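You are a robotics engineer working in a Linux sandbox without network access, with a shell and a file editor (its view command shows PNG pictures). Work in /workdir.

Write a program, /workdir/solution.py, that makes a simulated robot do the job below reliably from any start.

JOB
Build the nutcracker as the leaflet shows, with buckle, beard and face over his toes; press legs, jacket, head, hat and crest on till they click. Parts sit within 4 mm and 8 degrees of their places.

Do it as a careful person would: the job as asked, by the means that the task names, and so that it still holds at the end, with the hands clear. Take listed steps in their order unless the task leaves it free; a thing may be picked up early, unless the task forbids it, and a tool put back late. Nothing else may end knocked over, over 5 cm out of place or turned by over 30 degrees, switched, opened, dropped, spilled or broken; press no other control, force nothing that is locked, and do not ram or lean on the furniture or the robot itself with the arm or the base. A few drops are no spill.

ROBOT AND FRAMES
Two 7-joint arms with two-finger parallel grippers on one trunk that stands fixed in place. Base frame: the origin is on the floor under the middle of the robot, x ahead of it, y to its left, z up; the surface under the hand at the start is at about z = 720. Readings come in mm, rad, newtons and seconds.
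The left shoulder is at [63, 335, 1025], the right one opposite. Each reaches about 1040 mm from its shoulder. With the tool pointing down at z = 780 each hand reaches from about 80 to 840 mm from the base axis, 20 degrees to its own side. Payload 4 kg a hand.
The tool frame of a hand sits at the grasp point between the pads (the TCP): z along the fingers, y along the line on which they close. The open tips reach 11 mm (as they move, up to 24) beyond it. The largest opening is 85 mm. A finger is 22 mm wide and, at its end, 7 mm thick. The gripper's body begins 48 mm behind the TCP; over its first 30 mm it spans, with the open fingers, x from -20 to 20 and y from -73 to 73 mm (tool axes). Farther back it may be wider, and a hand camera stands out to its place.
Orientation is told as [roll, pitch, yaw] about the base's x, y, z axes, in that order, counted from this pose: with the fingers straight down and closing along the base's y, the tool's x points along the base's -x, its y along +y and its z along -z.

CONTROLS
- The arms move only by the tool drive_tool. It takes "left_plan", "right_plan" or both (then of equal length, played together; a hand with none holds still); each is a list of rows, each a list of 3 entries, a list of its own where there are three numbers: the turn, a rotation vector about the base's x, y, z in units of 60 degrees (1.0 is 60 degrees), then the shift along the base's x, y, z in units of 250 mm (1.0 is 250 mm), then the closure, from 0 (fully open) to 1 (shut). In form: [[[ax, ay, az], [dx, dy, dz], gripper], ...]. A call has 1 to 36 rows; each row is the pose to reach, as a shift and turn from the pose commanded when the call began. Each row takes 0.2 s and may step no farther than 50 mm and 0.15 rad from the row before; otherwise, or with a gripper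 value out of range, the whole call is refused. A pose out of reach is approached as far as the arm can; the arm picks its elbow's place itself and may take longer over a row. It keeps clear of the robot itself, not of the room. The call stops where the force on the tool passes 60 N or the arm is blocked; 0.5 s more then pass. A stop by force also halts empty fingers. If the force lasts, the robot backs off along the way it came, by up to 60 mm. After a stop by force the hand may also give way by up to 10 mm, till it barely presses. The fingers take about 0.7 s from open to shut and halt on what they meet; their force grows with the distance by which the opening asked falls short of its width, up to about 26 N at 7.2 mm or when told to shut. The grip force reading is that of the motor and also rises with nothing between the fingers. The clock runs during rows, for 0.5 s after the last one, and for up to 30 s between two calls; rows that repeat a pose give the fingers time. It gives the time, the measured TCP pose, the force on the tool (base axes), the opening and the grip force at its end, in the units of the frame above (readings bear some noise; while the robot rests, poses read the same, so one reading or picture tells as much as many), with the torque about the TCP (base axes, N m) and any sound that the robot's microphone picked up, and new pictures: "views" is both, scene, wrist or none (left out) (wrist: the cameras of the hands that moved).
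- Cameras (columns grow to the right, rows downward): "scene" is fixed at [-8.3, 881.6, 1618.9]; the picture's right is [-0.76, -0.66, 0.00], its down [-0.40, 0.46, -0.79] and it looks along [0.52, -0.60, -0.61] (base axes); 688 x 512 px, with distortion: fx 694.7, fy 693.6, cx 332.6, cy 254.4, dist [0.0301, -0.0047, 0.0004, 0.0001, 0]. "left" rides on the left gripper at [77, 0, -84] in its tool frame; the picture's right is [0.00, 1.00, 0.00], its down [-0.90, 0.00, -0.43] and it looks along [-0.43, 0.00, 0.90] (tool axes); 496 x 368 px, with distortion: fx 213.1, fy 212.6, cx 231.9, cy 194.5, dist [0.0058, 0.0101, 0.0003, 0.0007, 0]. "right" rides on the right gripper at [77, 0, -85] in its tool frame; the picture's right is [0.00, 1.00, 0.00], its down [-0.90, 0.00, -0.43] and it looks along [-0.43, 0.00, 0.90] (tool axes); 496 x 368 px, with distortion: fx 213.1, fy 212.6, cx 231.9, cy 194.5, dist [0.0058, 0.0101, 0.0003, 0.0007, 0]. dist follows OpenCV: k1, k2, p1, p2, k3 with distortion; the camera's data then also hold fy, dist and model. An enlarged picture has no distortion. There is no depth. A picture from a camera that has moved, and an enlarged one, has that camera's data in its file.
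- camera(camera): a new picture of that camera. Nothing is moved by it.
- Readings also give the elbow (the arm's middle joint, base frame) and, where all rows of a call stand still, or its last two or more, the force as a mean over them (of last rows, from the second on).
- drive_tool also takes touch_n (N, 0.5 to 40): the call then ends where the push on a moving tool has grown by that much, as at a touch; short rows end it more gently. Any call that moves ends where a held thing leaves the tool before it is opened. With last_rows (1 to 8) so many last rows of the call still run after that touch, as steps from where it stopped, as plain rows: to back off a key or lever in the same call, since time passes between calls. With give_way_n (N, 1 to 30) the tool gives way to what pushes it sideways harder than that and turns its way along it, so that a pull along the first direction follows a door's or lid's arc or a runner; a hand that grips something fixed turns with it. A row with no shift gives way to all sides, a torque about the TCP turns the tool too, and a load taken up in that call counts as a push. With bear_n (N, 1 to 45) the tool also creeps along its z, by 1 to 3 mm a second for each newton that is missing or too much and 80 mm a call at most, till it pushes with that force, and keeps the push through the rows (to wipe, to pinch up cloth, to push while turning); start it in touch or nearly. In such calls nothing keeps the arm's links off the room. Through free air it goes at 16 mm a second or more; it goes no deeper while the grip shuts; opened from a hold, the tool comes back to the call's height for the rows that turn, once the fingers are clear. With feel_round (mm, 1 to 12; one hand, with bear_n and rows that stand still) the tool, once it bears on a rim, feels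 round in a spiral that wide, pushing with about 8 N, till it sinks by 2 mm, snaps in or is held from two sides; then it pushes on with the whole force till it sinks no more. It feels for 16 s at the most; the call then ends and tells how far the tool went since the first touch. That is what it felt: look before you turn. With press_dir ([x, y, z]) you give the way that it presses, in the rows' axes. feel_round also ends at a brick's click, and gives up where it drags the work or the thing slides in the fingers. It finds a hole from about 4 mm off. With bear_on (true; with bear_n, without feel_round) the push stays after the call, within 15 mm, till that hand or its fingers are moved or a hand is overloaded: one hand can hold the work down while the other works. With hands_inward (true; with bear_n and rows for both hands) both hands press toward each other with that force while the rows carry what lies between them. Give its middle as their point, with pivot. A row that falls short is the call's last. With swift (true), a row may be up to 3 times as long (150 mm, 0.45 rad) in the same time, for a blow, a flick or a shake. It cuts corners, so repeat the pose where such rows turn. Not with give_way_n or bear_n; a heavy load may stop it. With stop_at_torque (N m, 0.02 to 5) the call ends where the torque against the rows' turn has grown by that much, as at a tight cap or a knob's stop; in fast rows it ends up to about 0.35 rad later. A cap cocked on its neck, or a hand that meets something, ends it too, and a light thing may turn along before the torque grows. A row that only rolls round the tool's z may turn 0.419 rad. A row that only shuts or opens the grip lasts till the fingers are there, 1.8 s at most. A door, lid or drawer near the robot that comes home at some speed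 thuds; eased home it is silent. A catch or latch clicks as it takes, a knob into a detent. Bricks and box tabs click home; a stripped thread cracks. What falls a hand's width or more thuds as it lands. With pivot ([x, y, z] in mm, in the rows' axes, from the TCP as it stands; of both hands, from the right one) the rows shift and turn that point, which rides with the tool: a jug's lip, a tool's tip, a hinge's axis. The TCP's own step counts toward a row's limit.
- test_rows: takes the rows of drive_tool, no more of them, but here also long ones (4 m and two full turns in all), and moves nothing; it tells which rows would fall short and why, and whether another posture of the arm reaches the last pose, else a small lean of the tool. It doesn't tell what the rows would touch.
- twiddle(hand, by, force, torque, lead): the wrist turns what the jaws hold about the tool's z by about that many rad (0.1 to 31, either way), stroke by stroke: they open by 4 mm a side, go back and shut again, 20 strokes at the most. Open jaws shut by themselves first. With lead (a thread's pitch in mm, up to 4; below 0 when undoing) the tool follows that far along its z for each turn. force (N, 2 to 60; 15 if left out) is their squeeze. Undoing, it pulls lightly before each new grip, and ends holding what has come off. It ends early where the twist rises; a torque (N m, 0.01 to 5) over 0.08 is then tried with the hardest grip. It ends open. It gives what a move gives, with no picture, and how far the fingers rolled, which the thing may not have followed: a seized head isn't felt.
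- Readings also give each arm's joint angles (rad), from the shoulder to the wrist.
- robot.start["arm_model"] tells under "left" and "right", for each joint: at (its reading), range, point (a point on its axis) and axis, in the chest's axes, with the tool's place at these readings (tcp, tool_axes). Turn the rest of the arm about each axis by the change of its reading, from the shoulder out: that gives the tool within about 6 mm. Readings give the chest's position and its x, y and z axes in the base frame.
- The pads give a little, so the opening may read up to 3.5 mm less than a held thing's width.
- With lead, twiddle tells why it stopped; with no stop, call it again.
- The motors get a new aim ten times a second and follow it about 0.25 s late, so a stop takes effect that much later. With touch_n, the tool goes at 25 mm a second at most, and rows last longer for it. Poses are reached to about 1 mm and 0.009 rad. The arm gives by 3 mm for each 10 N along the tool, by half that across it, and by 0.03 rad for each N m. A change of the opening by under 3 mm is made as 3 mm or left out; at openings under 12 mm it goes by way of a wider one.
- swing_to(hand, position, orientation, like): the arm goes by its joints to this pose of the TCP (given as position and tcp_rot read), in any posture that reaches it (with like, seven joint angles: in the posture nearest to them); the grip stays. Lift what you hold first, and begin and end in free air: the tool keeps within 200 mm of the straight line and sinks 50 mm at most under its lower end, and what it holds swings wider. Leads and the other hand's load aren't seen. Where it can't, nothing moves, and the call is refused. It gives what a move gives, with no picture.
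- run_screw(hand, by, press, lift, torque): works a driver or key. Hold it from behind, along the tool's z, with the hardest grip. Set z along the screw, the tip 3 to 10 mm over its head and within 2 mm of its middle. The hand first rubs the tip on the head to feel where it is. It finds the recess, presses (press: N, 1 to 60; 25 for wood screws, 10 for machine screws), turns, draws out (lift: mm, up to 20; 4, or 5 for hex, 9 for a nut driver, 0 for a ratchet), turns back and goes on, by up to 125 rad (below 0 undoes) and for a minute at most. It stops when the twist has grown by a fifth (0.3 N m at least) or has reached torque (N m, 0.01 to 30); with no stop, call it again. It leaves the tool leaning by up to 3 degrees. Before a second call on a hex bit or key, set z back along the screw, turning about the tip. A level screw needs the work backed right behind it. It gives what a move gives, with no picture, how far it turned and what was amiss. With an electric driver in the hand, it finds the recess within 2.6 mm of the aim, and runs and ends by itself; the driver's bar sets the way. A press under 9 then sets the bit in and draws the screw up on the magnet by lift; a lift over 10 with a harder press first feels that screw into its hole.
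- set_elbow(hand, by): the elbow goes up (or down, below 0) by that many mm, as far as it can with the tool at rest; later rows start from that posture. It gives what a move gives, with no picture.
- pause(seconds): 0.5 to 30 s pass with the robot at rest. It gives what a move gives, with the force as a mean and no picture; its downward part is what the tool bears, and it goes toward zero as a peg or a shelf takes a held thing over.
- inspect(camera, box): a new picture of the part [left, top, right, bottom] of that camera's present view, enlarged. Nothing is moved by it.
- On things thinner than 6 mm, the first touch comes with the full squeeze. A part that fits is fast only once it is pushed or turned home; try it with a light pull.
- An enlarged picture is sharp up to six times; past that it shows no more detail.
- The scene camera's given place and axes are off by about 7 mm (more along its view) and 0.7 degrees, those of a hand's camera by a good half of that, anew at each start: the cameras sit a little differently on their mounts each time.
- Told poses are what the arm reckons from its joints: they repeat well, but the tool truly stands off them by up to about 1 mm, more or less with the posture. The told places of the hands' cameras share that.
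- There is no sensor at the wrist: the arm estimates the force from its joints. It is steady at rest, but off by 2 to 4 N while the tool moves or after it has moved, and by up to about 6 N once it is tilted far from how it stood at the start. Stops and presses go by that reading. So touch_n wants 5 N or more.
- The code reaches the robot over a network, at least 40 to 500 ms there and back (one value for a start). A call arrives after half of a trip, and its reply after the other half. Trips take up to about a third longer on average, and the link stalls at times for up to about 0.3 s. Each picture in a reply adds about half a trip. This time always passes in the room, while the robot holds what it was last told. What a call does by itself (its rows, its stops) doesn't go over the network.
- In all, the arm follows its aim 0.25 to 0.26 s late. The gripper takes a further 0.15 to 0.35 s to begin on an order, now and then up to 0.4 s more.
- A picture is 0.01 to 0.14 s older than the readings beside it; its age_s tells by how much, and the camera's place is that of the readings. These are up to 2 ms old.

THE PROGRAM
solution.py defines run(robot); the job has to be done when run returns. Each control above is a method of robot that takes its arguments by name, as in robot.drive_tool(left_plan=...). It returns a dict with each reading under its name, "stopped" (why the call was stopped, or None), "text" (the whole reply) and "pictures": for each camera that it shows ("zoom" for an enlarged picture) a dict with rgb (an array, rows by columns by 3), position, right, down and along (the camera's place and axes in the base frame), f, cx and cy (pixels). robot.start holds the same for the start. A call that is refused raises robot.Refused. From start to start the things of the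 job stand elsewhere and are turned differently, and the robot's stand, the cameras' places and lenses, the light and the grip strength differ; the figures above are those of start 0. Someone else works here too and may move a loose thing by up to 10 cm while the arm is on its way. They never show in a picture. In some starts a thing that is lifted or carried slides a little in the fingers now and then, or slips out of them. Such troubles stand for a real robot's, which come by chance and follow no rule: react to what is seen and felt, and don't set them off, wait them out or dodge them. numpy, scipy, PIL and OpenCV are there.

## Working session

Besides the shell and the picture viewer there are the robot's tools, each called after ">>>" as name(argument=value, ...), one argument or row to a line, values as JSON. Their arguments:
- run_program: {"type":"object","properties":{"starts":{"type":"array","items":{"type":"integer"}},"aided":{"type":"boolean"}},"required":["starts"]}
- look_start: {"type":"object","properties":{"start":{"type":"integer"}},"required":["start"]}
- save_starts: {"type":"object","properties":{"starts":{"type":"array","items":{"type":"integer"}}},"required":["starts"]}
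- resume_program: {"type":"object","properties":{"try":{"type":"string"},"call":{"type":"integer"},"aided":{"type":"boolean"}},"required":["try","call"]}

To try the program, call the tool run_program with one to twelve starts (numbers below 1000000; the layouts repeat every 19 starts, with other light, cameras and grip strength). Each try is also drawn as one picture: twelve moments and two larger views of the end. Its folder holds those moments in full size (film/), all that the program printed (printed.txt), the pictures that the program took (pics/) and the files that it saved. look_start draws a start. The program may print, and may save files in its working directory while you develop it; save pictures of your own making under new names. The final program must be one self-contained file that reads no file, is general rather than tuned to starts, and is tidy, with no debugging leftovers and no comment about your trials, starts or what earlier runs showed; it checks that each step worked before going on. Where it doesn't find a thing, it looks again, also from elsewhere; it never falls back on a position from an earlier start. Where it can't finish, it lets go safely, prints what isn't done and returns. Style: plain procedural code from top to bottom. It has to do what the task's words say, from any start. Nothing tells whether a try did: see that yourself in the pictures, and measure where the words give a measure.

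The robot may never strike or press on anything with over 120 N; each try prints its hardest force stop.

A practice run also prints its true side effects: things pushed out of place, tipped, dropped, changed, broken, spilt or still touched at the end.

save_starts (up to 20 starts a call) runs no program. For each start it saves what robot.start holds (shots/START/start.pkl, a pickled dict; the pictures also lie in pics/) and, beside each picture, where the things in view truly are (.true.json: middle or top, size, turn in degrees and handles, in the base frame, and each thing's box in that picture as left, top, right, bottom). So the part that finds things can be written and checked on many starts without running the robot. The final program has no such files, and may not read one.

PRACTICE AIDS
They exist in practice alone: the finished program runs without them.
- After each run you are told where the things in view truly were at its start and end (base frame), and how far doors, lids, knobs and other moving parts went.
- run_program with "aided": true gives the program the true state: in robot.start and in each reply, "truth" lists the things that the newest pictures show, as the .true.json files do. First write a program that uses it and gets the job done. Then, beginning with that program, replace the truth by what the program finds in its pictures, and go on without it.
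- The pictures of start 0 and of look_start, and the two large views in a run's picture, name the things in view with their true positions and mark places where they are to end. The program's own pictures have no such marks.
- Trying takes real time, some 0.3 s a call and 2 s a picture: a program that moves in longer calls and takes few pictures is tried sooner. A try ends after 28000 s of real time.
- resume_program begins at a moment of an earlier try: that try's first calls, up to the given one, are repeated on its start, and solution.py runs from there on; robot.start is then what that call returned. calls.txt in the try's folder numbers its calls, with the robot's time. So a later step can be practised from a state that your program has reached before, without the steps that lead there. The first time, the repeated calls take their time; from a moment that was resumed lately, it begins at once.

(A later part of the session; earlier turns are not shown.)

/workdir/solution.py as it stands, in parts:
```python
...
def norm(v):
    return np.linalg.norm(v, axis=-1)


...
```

>>> run_program(
  starts=[506,507,508,509,510,511,512,513,514,515,516,517],
)

```text
start 506: the program ran to its end; ended at 801 s after 428 calls; force stops 0; side effects: none; picture: runs/064_start506/film.png
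truly, at the start (base frame, mm): nutcracker plinth middle [664.0, 26.0, 738.0], turned -81.0 degrees; coat skirt middle [615.0, 196.0, 746.0], turned -77.0 degrees; buckled belt middle [692.0, 429.0, 746.0], turned -82.0 degrees; sleeved arm middle [774.0, 363.0, 795.0], turned -82.0 degrees; sleeved arm middle [765.0, 426.0, 795.0], turned 98.0 degrees; parade staff middle [635.0, 416.0, 810.0], turned -82.0 degrees; booted leg middle [619.0, 312.0, 780.0], turned -82.0 degrees; booted leg middle [679.0, 321.0, 780.0], turned -82.0 degrees; braided jacket middle [718.0, -390.0, 747.0], turned -139.0 degrees; painted head middle [662.0, -160.0, 746.0], turned 75.0 degrees; tall hat middle [808.0, -234.0, 744.0], turned 14.0 degrees; hat crest middle [825.0, -320.0, 729.0], turned 174.0 degrees; nutcracker leaflet middle [866.0, 30.0, 853.0], turned -91.0 degrees; nutcracker parts board middle [695.0, 384.0, 775.0], turned -82.0 degrees
truly, at the end (base frame, mm): nutcracker plinth middle [664.0, 26.0, 738.0], turned -81.0 degrees; coat skirt middle [664.0, 26.0, 838.0], turned -83.0 degrees; buckled belt middle [663.0, 26.0, 846.0], turned -84.0 degrees; sleeved arm middle [668.0, -5.0, 874.0], turned -83.0 degrees; sleeved arm middle [661.0, 57.0, 874.0], turned 97.0 degrees; parade staff middle [630.0, 68.0, 812.0], turned -51.0 degrees; booted leg middle [666.0, 11.0, 784.0], turned -127.0 degrees; booted leg middle [662.0, 40.0, 784.0], turned -113.0 degrees; braided jacket middle [669.0, 26.0, 890.0], turned -83.0 degrees; painted head middle [661.0, 26.0, 944.0], turned -84.0 degrees; tall hat middle [664.0, 26.0, 984.0], turned 36.0 degrees; hat crest middle [664.0, 26.0, 1013.0], turned -73.0 degrees; nutcracker parts board middle [695.0, 384.0, 775.0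], turned -82.0 degrees
The nutcracker is built.

start 507: the program ran to its end; ended at 675 s after 428 calls; force stops 0; side effects: none; picture: runs/064_start507/film.png
truly, at the start (base frame, mm): nutcracker plinth middle [654.0, 76.0, 738.0], turned 41.0 degrees; coat skirt middle [723.0, -174.0, 746.0], turned -2.0 degrees; buckled belt middle [699.0, 403.0, 746.0], turned -81.0 degrees; sleeved arm middle [781.0, 338.0, 795.0], turned -81.0 degrees; sleeved arm middle [771.0, 401.0, 795.0], turned 99.0 degrees; parade staff middle [642.0, 389.0, 810.0], turned -81.0 degrees; booted leg middle [627.0, 286.0, 780.0], turned -81.0 degrees; booted leg middle [686.0, 295.0, 780.0], turned -81.0 degrees; braided jacket middle [629.0, -111.0, 747.0], turned -122.0 degrees; painted head middle [601.0, -353.0, 746.0], turned 139.0 degrees; tall hat middle [630.0, -204.0, 744.0], turned -115.0 degrees; hat crest middle [768.0, -290.0, 729.0], turned 163.0 degrees; nutcracker parts board middle [702.0, 358.0, 775.0], turned -81.0 degrees; nutcracker leaflet middle [869.0, -38.0, 853.0], turned -89.0 degrees
truly, at the end (base frame, mm): nutcracker plinth middle [655.0, 76.0, 738.0], turned 40.0 degrees; coat skirt middle [655.0, 76.0, 838.0], turned -139.0 degrees; buckled belt middle [656.0, 75.0, 846.0], turned 41.0 degrees; sleeved arm middle [679.0, 97.0, 874.0], turned 42.0 degrees; sleeved arm middle [631.0, 55.0, 874.0], turned -138.0 degrees; parade staff middle [637.0, 24.0, 812.0], turned -49.0 degrees; booted leg middle [643.0, 67.0, 784.0], turned -4.0 degrees; booted leg middle [666.0, 85.0, 784.0], turned 72.0 degrees; braided jacket middle [652.0, 80.0, 890.0], turned 42.0 degrees; painted head middle [657.0, 73.0, 944.0], turned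 42.0 degrees; tall hat middle [655.0, 76.0, 984.0], turned -102.0 degrees; hat crest middle [655.0, 76.0, 1013.0], turned -78.0 degrees
The nutcracker is built.

start 508: the program ran to its end; ended at 623 s after 407 calls; force stops 0; side effects: none; picture: runs/064_start508/film.png
truly, at the start (base frame, mm): nutcracker plinth middle [646.0, 34.0, 738.0], turned -140.0 degrees; coat skirt middle [672.0, -127.0, 746.0], turned -20.0 degrees; buckled belt middle [713.0, 414.0, 746.0], turned -96.0 degrees; sleeved arm middle [776.0, 330.0, 795.0], turned -96.0 degrees; sleeved arm middle [782.0, 393.0, 795.0], turned 84.0 degrees; parade staff middle [654.0, 415.0, 810.0], turned -96.0 degrees; booted leg middle [613.0, 319.0, 780.0], turned -96.0 degrees; booted leg middle [673.0, 312.0, 780.0], turned -96.0 degrees; braided jacket middle [585.0, -245.0, 747.0], turned 96.0 degrees; painted head middle [643.0, -409.0, 746.0], turned 2.0 degrees; tall hat middle [897.0, -294.0, 744.0], turned -66.0 degrees; hat crest middle [737.0, -258.0, 729.0], turned 9.0 degrees; nutcracker parts board middle [704.0, 369.0, 775.0], turned -96.0 degrees
truly, at the end (base frame, mm): nutcracker plinth middle [647.0, 34.0, 738.0], turned -140.0 degrees; coat skirt middle [647.0, 35.0, 838.0], turned -140.0 degrees; buckled belt middle [646.0, 35.0, 846.0], turned -140.0 degrees; sleeved arm middle [622.0, 14.0, 874.0], turned -140.0 degrees; sleeved arm middle [671.0, 55.0, 874.0], turned 40.0 degrees; parade staff middle [665.0, 86.0, 812.0], turned -95.0 degrees; booted leg middle [635.0, 25.0, 784.0], turned 159.0 degrees; booted leg middle [658.0, 43.0, 784.0], turned 54.0 degrees; braided jacket middle [650.0, 31.0, 890.0], turned -140.0 degrees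; painted head middle [645.0, 37.0, 944.0], turned -141.0 degrees; tall hat middle [647.0, 35.0, 984.0], turned 32.0 degrees; hat crest middle [647.0, 35.0, 1013.0], turned -80.0 degrees
The nutcracker is built.

start 509: the program ran to its end; ended at 579 s after 392 calls; force stops 0; side effects: none; picture: runs/064_start509/film.png
truly, at the start (base frame, mm): nutcracker plinth middle [627.0, 18.0, 738.0], turned -117.0 degrees; coat skirt middle [765.0, -437.0, 746.0], turned 30.0 degrees; buckled belt middle [786.0, 368.0, 746.0], turned -106.0 degrees; sleeved arm middle [833.0, 275.0, 795.0], turned -106.0 degrees; sleeved arm middle [851.0, 336.0, 795.0], turned 74.0 degrees; parade staff middle [728.0, 380.0, 810.0], turned -106.0 degrees; booted leg middle [672.0, 292.0, 780.0], turned -106.0 degrees; booted leg middle [729.0, 275.0, 780.0], turned -106.0 degrees; braided jacket middle [586.0, -237.0, 747.0], turned 119.0 degrees; painted head middle [683.0, -338.0, 746.0], turned -18.0 degrees; tall hat middle [634.0, -120.0, 744.0], turned -62.0 degrees; hat crest middle [704.0, -118.0, 729.0], turned -76.0 degrees; nutcracker leaflet middle [863.0, -21.0, 853.0], turned -92.0 degrees; nutcracker parts board middle [770.0, 326.0, 775.0], turned -106.0 degrees
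truly, at the end (base frame, mm): nutcracker plinth middle [627.0, 18.0, 738.0], turned -117.0 degrees; coat skirt middle [627.0, 17.0, 838.0], turned 63.0 degrees; buckled belt middle [626.0, 18.0, 846.0], turned -117.0 degrees; sleeved arm middle [612.0, -11.0, 874.0], turned -118.0 degrees; sleeved arm middle [642.0, 45.0, 874.0], turned 62.0 degrees; parade staff middle [622.0, 70.0, 813.0], turned -101.0 degrees; booted leg middle [620.0, 5.0, 784.0], turned 169.0 degrees; booted leg middle [634.0, 30.0, 784.0], turned 33.0 degrees; braided jacket middle [631.0, 15.0, 890.0], turned -118.0 degrees; painted head middle [624.0, 19.0, 944.0], turned -119.0 degrees; tall hat middle [627.0, 17.0, 984.0], turned -97.0 degrees; hat crest middle [627.0, 17.0, 1013.0], turned -92.0 degrees
The nutcracker is built.

start 510: the program ran to its end; ended at 715 s after 396 calls; force stops 0; side effects: none; picture: runs/064_start510/film.png
truly, at the start (base frame, mm): nutcracker plinth middle [636.0, 218.0, 738.0], turned -15.0 degrees; coat skirt middle [687.0, 82.0, 746.0], turned -117.0 degrees; buckled belt middle [715.0, 482.0, 746.0], turned -105.0 degrees; sleeved arm middle [764.0, 390.0, 795.0], turned -105.0 degrees; sleeved arm middle [780.0, 451.0, 795.0], turned 75.0 degrees; parade staff middle [657.0, 492.0, 810.0], turned -105.0 degrees; booted leg middle [602.0, 403.0, 780.0], turned -105.0 degrees; booted leg middle [661.0, 387.0, 780.0], turned -105.0 degrees; braided jacket middle [614.0, -361.0, 747.0], turned 96.0 degrees; painted head middle [637.0, -97.0, 746.0], turned -9.0 degrees; tall hat middle [845.0, -217.0, 744.0], turned 76.0 degrees; hat crest middle [694.0, 7.0, 729.0], turned 164.0 degrees; nutcracker parts board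 middle [700.0, 439.0, 775.0], turned -105.0 degrees
truly, at the end (base frame, mm): nutcracker plinth middle [636.0, 218.0, 738.0], turned -15.0 degrees; coat skirt middle [636.0, 218.0, 838.0], turned 166.0 degrees; buckled belt middle [636.0, 217.0, 846.0], turned -14.0 degrees; sleeved arm middle [667.0, 210.0, 874.0], turned -14.0 degrees; sleeved arm middle [606.0, 226.0, 874.0], turned 166.0 degrees; parade staff middle [584.0, 202.0, 812.0], turned 15.0 degrees; booted leg middle [650.0, 214.0, 784.0], turned -90.0 degrees; booted leg middle [622.0, 221.0, 784.0], turned -137.0 degrees; braided jacket middle [637.0, 223.0, 890.0], turned -14.0 degrees; painted head middle [635.0, 215.0, 944.0], turned -14.0 degrees; tall hat middle [636.0, 218.0, 984.0], turned 49.0 degrees; hat crest middle [636.0, 218.0, 1014.0], turned 109.0 degrees; nutcracker parts board middle [700.0, 439.0, 775.0], turned -105.0 degrees
The nutcracker is built.

start 511: the program ran to its end; ended at 680 s after 398 calls; force stops 0; side effects: none; picture: runs/064_start511/film.png
truly, at the start (base frame, mm): nutcracker plinth middle [632.0, 140.0, 738.0], turned -110.0 degrees; coat skirt middle [612.0, -113.0, 746.0], turned 102.0 degrees; buckled belt middle [671.0, 446.0, 746.0], turned -96.0 degrees; sleeved arm middle [734.0, 362.0, 795.0], turned -96.0 degrees; sleeved arm middle [740.0, 425.0, 795.0], turned 84.0 degrees; parade staff middle [612.0, 447.0, 810.0], turned -96.0 degrees; booted leg middle [571.0, 350.0, 780.0], turned -96.0 degrees; booted leg middle [631.0, 344.0, 780.0], turned -96.0 degrees; braided jacket middle [602.0, -208.0, 758.0], turned -107.0 degrees; painted head middle [725.0, -239.0, 746.0], turned 126.0 degrees; tall hat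 middle [841.0, -242.0, 744.0], turned -165.0 degrees; hat crest middle [799.0, -387.0, 729.0], turned -129.0 degrees; nutcracker parts board middle [662.0, 401.0, 775.0], turned -96.0 degrees; nutcracker leaflet middle [846.0, 39.0, 853.0], turned -96.0 degrees
truly, at the end (base frame, mm): nutcracker plinth middle [632.0, 140.0, 738.0], turned -110.0 degrees; coat skirt middle [632.0, 140.0, 838.0], turned -109.0 degrees; buckled belt middle [630.0, 141.0, 846.0], turned -109.0 degrees; sleeved arm middle [622.0, 111.0, 874.0], turned -109.0 degrees; sleeved arm middle [642.0, 170.0, 874.0], turned 71.0 degrees; parade staff middle [621.0, 194.0, 812.0], turned -65.0 degrees; booted leg middle [627.0, 126.0, 784.0], turned -171.0 degrees; booted leg middle [637.0, 154.0, 784.0], turned 55.0 degrees; braided jacket middle [636.0, 139.0, 890.0], turned -109.0 degrees; painted head middle [629.0, 141.0, 944.0], turned -108.0 degrees; tall hat middle [632.0, 140.0, 984.0], turned 144.0 degrees; nutcracker parts board middle [662.0, 401.0, 775.0], turned -96.0 degrees
The nutcracker is built.

start 512: the program ran to its end; ended at 732 s after 420 calls; force stops 0; side effects: none; picture: runs/064_start512/film.png
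truly, at the start (base frame, mm): nutcracker plinth middle [652.0, 159.0, 738.0], turned 163.0 degrees; coat skirt middle [620.0, -35.0, 746.0], turned -86.0 degrees; buckled belt middle [761.0, 472.0, 746.0], turned -87.0 degrees; sleeved arm middle [836.0, 399.0, 795.0], turned -87.0 degrees; sleeved arm middle [833.0, 462.0, 795.0], turned 93.0 degrees; parade staff middle [703.0, 463.0, 810.0], turned -87.0 degrees; booted leg middle [678.0, 362.0, 780.0], turned -87.0 degrees; booted leg middle [738.0, 365.0, 780.0], turned -87.0 degrees; braided jacket middle [606.0, -224.0, 747.0], turned 25.0 degrees; painted head middle [692.0, -378.0, 746.0], turned -19.0 degrees; tall hat middle [781.0, -247.0, 744.0], turned -37.0 degrees; hat crest middle [643.0, -142.0, 729.0], turned 25.0 degrees; nutcracker parts board middle [760.0, 426.0, 775.0], turned -87.0 degrees
truly, at the end (base frame, mm): nutcracker plinth middle [652.0, 159.0, 738.0], turned 163.0 degrees; coat skirt middle [652.0, 159.0, 838.0], turned -18.0 degrees; buckled belt middle [652.0, 160.0, 846.0], turned 162.0 degrees; sleeved arm middle [622.0, 169.0, 874.0], turned 162.0 degrees; sleeved arm middle [682.0, 149.0, 874.0], turned -18.0 degrees; parade staff middle [705.0, 172.0, 812.0], turned -122.0 degrees; booted leg middle [638.0, 163.0, 784.0], turned 178.0 degrees; booted leg middle [666.0, 155.0, 784.0], turned -17.0 degrees; braided jacket middle [650.0, 154.0, 890.0], turned 162.0 degrees; painted head middle [653.0, 162.0, 944.0], turned 161.0 degrees; tall hat middle [652.0, 159.0, 984.0], turned -27.0 degrees; hat crest middle [652.0, 159.0, 1013.0], turned -80.0 degrees
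The nutcracker is built.

start 513: the program ran to its end; ended at 787 s after 404 calls; force stops 0; side effects: none; picture: runs/064_start513/film.png
truly, at the start (base frame, mm): nutcracker plinth middle [642.0, 133.0, 738.0], turned 151.0 degrees; coat skirt middle [625.0, -17.0, 746.0], turned 1.0 degrees; buckled belt middle [693.0, 403.0, 746.0], turned -97.0 degrees; sleeved arm middle [754.0, 318.0, 795.0], turned -97.0 degrees; sleeved arm middle [762.0, 381.0, 795.0], turned 83.0 degrees; parade staff middle [634.0, 405.0, 810.0], turned -97.0 degrees; booted leg middle [592.0, 309.0, 780.0], turned -97.0 degrees; booted leg middle [652.0, 302.0, 780.0], turned -97.0 degrees; braided jacket middle [641.0, -351.0, 747.0], turned 136.0 degrees; painted head middle [761.0, -334.0, 746.0], turned -55.0 degrees; tall hat middle [676.0, -111.0, 744.0], turned 117.0 degrees; hat crest middle [584.0, -220.0, 729.0], turned -123.0 degrees; nutcracker leaflet middle [860.0, -41.0, 853.0], turned -91.0 degrees; nutcracker parts board middle [684.0, 359.0, 775.0], turned -97.0 degrees
truly, at the end (base frame, mm): nutcracker plinth middle [642.0, 133.0, 738.0], turned 151.0 degrees; coat skirt middle [641.0, 133.0, 838.0], turned 151.0 degrees; buckled belt middle [642.0, 133.0, 846.0], turned 151.0 degrees; sleeved arm middle [669.0, 117.0, 874.0], turned -29.0 degrees; sleeved arm middle [614.0, 148.0, 874.0], turned 151.0 degrees; parade staff middle [696.0, 134.0, 812.0], turned -118.0 degrees; booted leg middle [629.0, 140.0, 784.0], turned 156.0 degrees; booted leg middle [654.0, 126.0, 784.0], turned -29.0 degrees; braided jacket middle [639.0, 128.0, 890.0], turned 151.0 degrees; painted head middle [643.0, 136.0, 944.0], turned 151.0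 degrees; tall hat middle [641.0, 133.0, 984.0], turned 118.0 degrees; hat crest middle [641.0, 133.0, 1013.0], turned -88.0 degrees; nutcracker parts board middle [683.0, 358.0, 775.0], turned -97.0 degrees
The nutcracker is built.

start 514: the program ran to its end; ended at 631 s after 389 calls; force stops 0; side effects: none; picture: runs/064_start514/film.png
truly, at the start (base frame, mm): nutcracker plinth middle [658.0, 146.0, 738.0], turned -90.0 degrees; coat skirt middle [694.0, -16.0, 746.0], turned 64.0 degrees; buckled belt middle [664.0, 490.0, 746.0], turned -83.0 degrees; sleeved arm middle [744.0, 423.0, 795.0], turned -83.0 degrees; sleeved arm middle [736.0, 486.0, 795.0], turned 97.0 degrees; parade staff middle [606.0, 478.0, 810.0], turned -83.0 degrees; booted leg middle [588.0, 375.0, 780.0], turned -83.0 degrees; booted leg middle [648.0, 383.0, 780.0], turned -83.0 degrees; braided jacket middle [875.0, -240.0, 747.0], turned -23.0 degrees; painted head middle [595.0, -302.0, 746.0], turned 147.0 degrees; tall hat middle [594.0, -20.0, 744.0], turned 95.0 degrees; hat crest middle [759.0, -179.0, 729.0], turned -132.0 degrees; nutcracker parts board middle [665.0, 445.0, 775.0], turned -83.0 degrees; nutcracker leaflet middle [870.0, 72.0, 853.0], turned -90.0 degrees
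truly, at the end (base frame, mm): nutcracker plinth middle [658.0, 146.0, 738.0], turned -90.0 degrees; coat skirt middle [658.0, 146.0, 838.0], turned 90.0 degrees; buckled belt middle [656.0, 146.0, 846.0], turned -90.0 degrees; sleeved arm middle [658.0, 177.0, 874.0], turned 89.0 degrees; sleeved arm middle [657.0, 114.0, 874.0], turned -91.0 degrees; parade staff middle [630.0, 193.0, 812.0], turned -61.0 degrees; booted leg middle [658.0, 132.0, 784.0], turned -150.0 degrees; booted leg middle [658.0, 161.0, 784.0], turned 60.0 degrees; braided jacket middle [662.0, 146.0, 890.0], turned -91.0 degrees; painted head middle [654.0, 146.0, 944.0], turned -90.0 degrees; tall hat middle [658.0, 146.0, 984.0], turned 4.0 degrees; hat crest middle [658.0, 147.0, 1014.0], turned -92.0 degrees; nutcracker parts board middle [665.0, 445.0, 775.0], turned -83.0 degrees
The nutcracker is built.

start 515: the program ran to its end; ended at 757 s after 472 calls; force stops 0; side effects: none; picture: runs/064_start515/film.png
truly, at the start (base frame, mm): nutcracker plinth middle [649.0, -31.0, 738.0], turned 141.0 degrees; coat skirt middle [670.0, -231.0, 746.0], turned 24.0 degrees; buckled belt middle [681.0, 320.0, 746.0], turned -70.0 degrees; sleeved arm middle [774.0, 272.0, 795.0], turned -70.0 degrees; sleeved arm middle [752.0, 331.0, 795.0], turned 110.0 degrees; parade staff middle [628.0, 295.0, 810.0], turned -70.0 degrees; booted leg middle [634.0, 191.0, 780.0], turned -70.0 degrees; booted leg middle [690.0, 211.0, 780.0], turned -70.0 degrees; braided jacket middle [791.0, -387.0, 747.0], turned 75.0 degrees; painted head middle [603.0, -345.0, 746.0], turned -59.0 degrees; tall hat middle [687.0, -443.0, 744.0], turned 168.0 degrees; hat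 crest middle [605.0, -466.0, 729.0], turned -8.0 degrees; nutcracker leaflet middle [850.0, -78.0, 853.0], turned -91.0 degrees; nutcracker parts board middle [693.0, 276.0, 775.0], turned -70.0 degrees
truly, at the end (base frame, mm): nutcracker plinth middle [649.0, -31.0, 738.0], turned 141.0 degrees; coat skirt middle [649.0, -31.0, 838.0], turned -41.0 degrees; buckled belt middle [650.0, -30.0, 846.0], turned 139.0 degrees; sleeved arm middle [673.0, -53.0, 875.0], turned -44.0 degrees; sleeved arm middle [625.0, -10.0, 874.0], turned 139.0 degrees; parade staff middle [703.0, -39.0, 812.0], turned 148.0 degrees; booted leg middle [638.0, -22.0, 784.0], turned -117.0 degrees; booted leg middle [660.0, -40.0, 784.0], turned -71.0 degrees; braided jacket middle [646.0, -35.0, 890.0], turned 139.0 degrees; painted head middle [651.0, -29.0, 944.0], turned 139.0 degrees; tall hat middle [649.0, -31.0, 984.0], turned 127.0 degrees; hat crest middle [649.0, -31.0, 1013.0], turned -98.0 degrees
The nutcracker is built.

start 516: the program ran to its end; ended at 774 s after 435 calls; force stops 0; side effects: none; picture: runs/064_start516/film.png
truly, at the start (base frame, mm): nutcracker plinth middle [640.0, 36.0, 738.0], turned 61.0 degrees; coat skirt middle [643.0, -105.0, 746.0], turned 15.0 degrees; buckled belt middle [733.0, 363.0, 746.0], turned -96.0 degrees; sleeved arm middle [796.0, 279.0, 795.0], turned -96.0 degrees; sleeved arm middle [803.0, 342.0, 795.0], turned 84.0 degrees; parade staff middle [674.0, 364.0, 810.0], turned -96.0 degrees; booted leg middle [634.0, 268.0, 780.0], turned -96.0 degrees; booted leg middle [693.0, 261.0, 780.0], turned -96.0 degrees; braided jacket middle [577.0, -205.0, 758.0], turned -90.0 degrees;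 painted head middle [669.0, -366.0, 746.0], turned -129.0 degrees; tall hat middle [778.0, -337.0, 744.0], turned -108.0 degrees; hat crest middle [608.0, -292.0, 729.0], turned -170.0 degrees; nutcracker parts board middle [725.0, 318.0, 775.0], turned -96.0 degrees; nutcracker leaflet middle [833.0, -38.0, 853.0], turned -91.0 degrees
truly, at the end (base frame, mm): nutcracker plinth middle [640.0, 36.0, 738.0], turned 61.0 degrees; coat skirt middle [640.0, 36.0, 838.0], turned 60.0 degrees; buckled belt middle [641.0, 36.0, 846.0], turned 60.0 degrees; sleeved arm middle [625.0, 9.0, 874.0], turned -120.0 degrees; sleeved arm middle [656.0, 63.0, 874.0], turned 60.0 degrees; parade staff middle [641.0, -19.0, 812.0], turned -41.0 degrees; booted leg middle [647.0, 49.0, 784.0], turned 164.0 degrees; booted leg middle [633.0, 23.0, 784.0], turned -82.0 degrees; braided jacket middle [636.0, 38.0, 890.0], turned 60.0 degrees; painted head middle [643.0, 34.0, 944.0], turned 59.0 degrees; tall hat middle [640.0, 36.0, 984.0], turned -151.0 degrees; hat crest middle [640.0, 36.0, 1013.0], turned -88.0 degrees
The leg 2 slipped out of the left hand.
The nutcracker is built.

start 517: the program ran to its end; ended at 956 s after 491 calls; force stops 0; side effects: none; picture: runs/064_start517/film.png
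truly, at the start (base frame, mm): nutcracker plinth middle [679.0, 127.0, 738.0], turned 82.0 degrees; coat skirt middle [682.0, -10.0, 746.0], turned -165.0 degrees; buckled belt middle [682.0, 457.0, 746.0], turned -85.0 degrees; sleeved arm middle [761.0, 388.0, 795.0], turned -85.0 degrees; sleeved arm middle [755.0, 451.0, 795.0], turned 95.0 degrees; parade staff middle [624.0, 447.0, 810.0], turned -85.0 degrees; booted leg middle [604.0, 344.0, 780.0], turned -85.0 degrees; booted leg middle [664.0, 350.0, 780.0], turned -85.0 degrees; braided jacket middle [592.0, -128.0, 747.0], turned -118.0 degrees; painted head middle [818.0, -272.0, 746.0], turned 3.0 degrees; tall hat middle [689.0, -169.0, 744.0], turned 83.0 degrees; hat crest middle [879.0, -201.0, 729.0], turned -175.0 degrees; nutcracker parts board middle [683.0, 412.0, 775.0], turned -85.0 degrees; nutcracker leaflet middle [860.0, 60.0, 853.0], turned -86.0 degrees
truly, at the end (base frame, mm): nutcracker plinth middle [679.0, 127.0, 738.0], turned 82.0 degrees; coat skirt middle [679.0, 127.0, 838.0], turned -98.0 degrees; buckled belt middle [680.0, 126.0, 846.0], turned 82.0 degrees; sleeved arm middle [683.0, 158.0, 874.0], turned 82.0 degrees; sleeved arm middle [674.0, 96.0, 874.0], turned -98.0 degrees; parade staff middle [700.0, 76.0, 812.0], turned 39.0 degrees; booted leg middle [681.0, 141.0, 784.0], turned 172.0 degrees; booted leg middle [677.0, 113.0, 784.0], turned 97.0 degrees; braided jacket middle [674.0, 127.0, 890.0], turned 82.0 degrees; painted head middle [682.0, 126.0, 944.0], turned 82.0 degrees; tall hat middle [679.0, 127.0, 984.0], turned 164.0 degrees; hat crest middle [679.0, 127.0, 1014.0], turned -95.0 degrees; nutcracker parts board middle [683.0, 412.0,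 775.0], turned -84.0 degrees
The jacket slipped out of the left hand.
The jacket slipped out of the left hand.
The nutcracker is built.
```

```bash
cd /workdir; cat > /tmp/m.py <<'E'
import numpy as np
# plinth, skirt, belt, arm, arm, staff, leg, leg, jacket, head, hat, crest: x y z yaw
D={506:"664 26 738 -81;664 26 838 -83;663 26 846 -84;668 -5 874 -83;661 57 874 97;630 68 812 0;666 11 784 0;662 40 784 0;669 26 890 -83;661 26 944 -84;664 26 984 0;664 26 1013 0",
507:"655 76 738 40;655 76 838 -139;656 75 846 41;679 97 874 42;631 55 874 -138;637 24 812 0;643 67 784 0;666 85 784 0;652 80 890 42;657 73 944 42;655 76 984 0;655 76 1013 0",
508:"647 34 738 -140;647 35 838 -140;646 35 846 -140;622 14 874 -140;671 55 874 40;665 86 812 0;635 25 784 0;658 43 784 0;650 31 890 -140;645 37 944 -141;647 35 984 0;647 35 1013 0",
509:"627 18 738 -117;627 17 838 63;626 18 846 -117;612 -11 874 -118;642 45 874 62;622 70 813 0;620 5 784 0;634 30 784 0;631 15 890 -118;624 19 944 -119;627 17 984 0;627 17 1013 0",
510:"636 218 738 -15;636 218 838 166;636 217 846 -14;667 210 874 -14;606 226 874 166;584 202 812 0;650 214 784 0;622 221 784 0;637 223 890 -14;635 215 944 -14;636 218 984 0;636 218 1014 0",
511:"632 140 738 -110;632 140 838 -109;630 141 846 -109;622 111 874 -109;642 170 874 71;621 194 812 0;627 126 784 0;637 154 784 0;636 139 890 -109;629 141 944 -108;632 140 984 0",
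512:"652 159 738 163;652 159 838 -18;652 160 846 162;622 169 874 162;682 149 874 -18;705 172 812 0;638 163 784 0;666 155 784 0;650 154 890 162;653 162 944 161;652 159 984 0;652 159 1013 0",
513:"642 133 738 151;641 133 838 151;642 133 846 151;669 117 874 -29;614 148 874 151;696 134 812 0;629 140 784 0;654 126 784 0;639 128 890 151;643 136 944 151;641 133 984 0;641 133 1013 0",
514:"658 146 738 -90;658 146 838 90;656 146 846 -90;658 177 874 89;657 114 874 -91;630 193 812 0;658 132 784 0;658 161 784 0;662 146 890 -91;654 146 944 -90;658 146 984 0;658 147 1014 0",
515:"649 -31 738 141;649 -31 838 -41;650 -30 846 139;673 -53 875 -44;625 -10 874 139;703 -39 812 0;638 -22 784 0;660 -40 784 0;646 -35 890 139;651 -29 944 139;649 -31 984 0;649 -31 1013 0",
516:"640 36 738 61;640 36 838 60;641 36 846 60;625 9 874 -120;656 63 874 60;641 -19 812 0;647 49 784 0;633 23 784 0;636 38 890 60;643 34 944 59;640 36 984 0;640 36 1013 0",
517:"679 127 738 82;679 127 838 -98;680 126 846 82;683 158 874 82;674 96 874 -98;700 76 812 0;681 141 784 0;677 113 784 0;674 127 890 82;682 126 944 82;679 127 984 0;679 127 1014 0"}
N=[('skirt',0,0,838,180),('belt',0,-1,846,360),('arm',32.8,0,874,180),('arm',32.8,0,874,180),('staff',-47,-28,812,0),('leg',14.5,0,784,0),('leg',14.5,0,784,0),('jacket',0,4.6,890,360),('head',0,-3,944,360),('hat',0,0,984,0),('crest',0,0,1013.5,0)]
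for s,t in D.items():
    A=np.array([[float(x) for x in r.split()] for r in t.split(';')]); a=np.radians(A[0,3]); R=np.array([[np.cos(a),np.sin(a)],[-np.sin(a),np.cos(a)]]); o=[];w=[]
    for (n,x,y,z,m),p in zip(N,A[1:]):
        q=R@(p[:2]-A[0,:2]); x=x*np.sign(q[0]) if n in('arm','leg') else x
        o.append((round(float(np.linalg.norm([q[0]-x,q[1]-y,p[2]-z])),1),n))
        if m: w.append((float(abs((p[3]-A[0,3]+m/2)%m-m/2)),n))
    print(s,max(o),max(w))
E
python3 /tmp/m.py; grep -c pause runs/064_*/calls.txt | tr '\n' ' '; ls -d runs/061_* | tr '\n' ' '; python3 -c "
from PIL import Image, ImageDraw
import glob
W=Image.new('RGB',(4*400,3*298))
for k,r in enumerate(range(506,518)):
    pass
fs=sorted(glob.glob('runs/064_start511/pics/*_zoom.png'))[-8:]
W=Image.new('RGB',(4*400,2*298))
for k,f in enumerate(fs):
    i=Image.open(f).convert('RGB'); i.thumbnail((400,400)); W.paste(i,((k%4)*400,(k//4)*298))
W.save('/tmp/l511.png')
"; for s in 506 507 508 509 510 511 512 513 514 515 516 517; do echo $s $(grep pause runs/064_start$s/calls.txt | cut -d' ' -f1); done; cmp solution.py dev/final_v3.py && cmp solution.py runs/064_start517/solution.py && echo same
```

```text
506 (2.5, 'arm') (3.0, 'head')
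507 (1.1, 'arm') (2.0, 'jacket')
508 (1.1, 'crest') (1.0, 'head')
509 (3.1, 'staff') (2.0, 'head')
510 (1.8, 'arm') (1.0, 'skirt')
511 (2.2, 'arm') (2.0, 'head')
512 (1.4, 'arm') (2.0, 'head')
513 (1.7, 'arm') (0.0, 'skirt')
514 (1.8, 'arm') (1.0, 'jacket')
515 (2.3, 'arm') (5.0, 'arm')
516 (1.9, 'arm') (2.0, 'head')
517 (1.6, 'arm') (0.0, 'skirt')
runs/064_start506/calls.txt:0 runs/064_start507/calls.txt:0 runs/064_start508/calls.txt:1 runs/064_start509/calls.txt:0 runs/064_start510/calls.txt:0 runs/064_start511/calls.txt:0 runs/064_start512/calls.txt:0 runs/064_start513/calls.txt:0 runs/064_start514/calls.txt:0 runs/064_start515/calls.txt:0 runs/064_start516/calls.txt:4 runs/064_start517/calls.txt:5 runs/061_start415 runs/061_start416 runs/061_start417 runs/061_start427 runs/061_start428 runs/061_start431 runs/061_start434 runs/061_start439 runs/061_start443 runs/061_start448 runs/061_start449 runs/061_start453 506
507
508 191
509
510
511
512
513
514
515
516 106 109 124 133
517 197 200 225 228 417
same
```

View /tmp/l511.png

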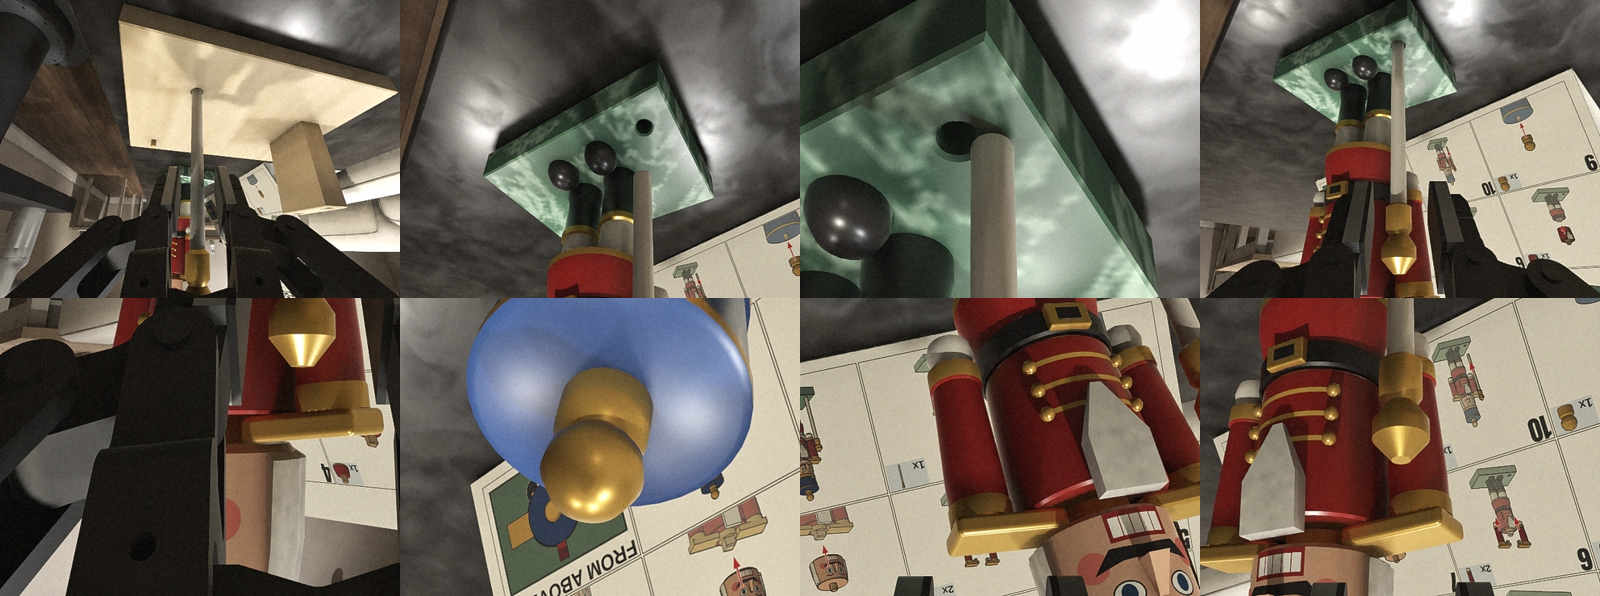

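```bash
cd /workdir; python3 -c "
from PIL import Image, ImageDraw
import glob
rows=[('508',172,196),('516',100,140),('517',188,232),('517',398,422)]
W=Image.new('RGB',(9*215,4*2*160))
for y,(r,a,b) in enumerate(rows):
    fs=sorted(glob.glob(f'runs/064_start{r}/pics/*_zoom.png'))
    calls=[l.split() for l in open(f'runs/064_start{r}/calls.txt')]
    ins=[int(c[0]) for c in calls if c[3]=='inspect']
    sel=[(n,f) for n,f in zip(ins,fs) if a<=n<=b][-18:]
    for k,(n,f) in enumerate(sel):
        i=Image.open(f).convert('RGB'); i.thumbnail((215,215)); ImageDraw.Draw(i).text((4,4),f'{r}:{n}',fill=(255,255,0)); W.paste(i,((k%9)*215,(2*y+k//9)*160))
W.save('/tmp/s.png')
"; grep -v ' \. drive\|travel\|test:' runs/058_start456/log.txt | sed -n '/> fit_part jacket/,/search_for plinth/p' | cut -c1-150 | grep -v "locate\|look_at_part" | tail -32
```

```text
[207 t416 c76]  > make_sure right jacket
[208 t416 c77]   = look_at_place [643.5 132.5 851.2][  0.    0.1 150.8] high 0.4 right True
[208 t416 c77] > fit_part arm 1
[208 t416 c82]  = plan arm 1 left w21.8 lean0 tilt 3 at [752.4 299.7 846.4] goal 0 end [615.2 148.8 908.8][  0.   0. 151.]
[208 t416 c82]  > take arm 1
[208 t416 c82]    > park right
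[219 t443 c83]   = look_at_load True hold [-15.2   0.1 -19.2][0.4 0.  0.2]
[219 t443 c83]  = plan arm 1 left w22.4 lean0 tilt 0 at [602.  156.2 928. ] goal 0 end [615.2 148.8 908.8][  0.   0. 151.]
[219 t443 c83]  > put_on left arm 1 False
[221 t451 c83]   > holds_steady left
[222 t451 c84]    = look_at_load True hold [-14.9   0.4 -18.9][0.1 0.1 0.3]
[222 t451 c84]   < holds_steady True
[223 t451 c84]   = measure_figure [613.7 148.6 908.5][ -0.    0.  150.8]
[225 t457 c84]   > holds_steady left
[226 t457 c85]    = look_at_load True hold [ -9.1  -0.1 -28. ][  0.6 -31.4  -0. ]
[226 t457 c85]   < holds_steady False
[226 t457 c85]  = plan arm 1 left w22.4 lean0 tilt 31 at [594.5 159.3 928. ] goal 0 end [614.1 148.6 908.8][  0.    0.  150.8]
[226 t457 c85]  > put_on left arm 1 False
[228 t462 c85]   > holds_steady left
[229 t462 c86]    = look_at_load True hold [ -8.9  -0.1 -28.3][  1.  -31.4  -0.9]
[229 t462 c86]   < holds_steady True
[230 t462 c87]   = measure_figure [613.8 148.2 908.4][ -0.    0.1 150.8]
[232 t467 c87]   > holds_steady left
[233 t467 c87]    = look_at_load True hold [-15.   -0.8 -18. ][ 1. -1.  0.]
[233 t467 c87]   < holds_steady False
[233 t467 c88]  = plan arm 1 left w22.4 lean0 tilt 1 at [600.  154.7 926.5] goal 0 end [613.9 148.2 908.8][  0.    0.  150.8]
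[233 t467 c88]  > put_on left arm 1 False
[235 t474 c88]   > holds_steady left
[236 t474 c88]    = look_at_load True hold [-15.4  -0.6 -18.3][ 1.3 -0.8  0.4]
[236 t474 c88]   < holds_steady True
[237 t474 c88]   = measure_figure False
[237 t474 c88]   > search_for plinth
```

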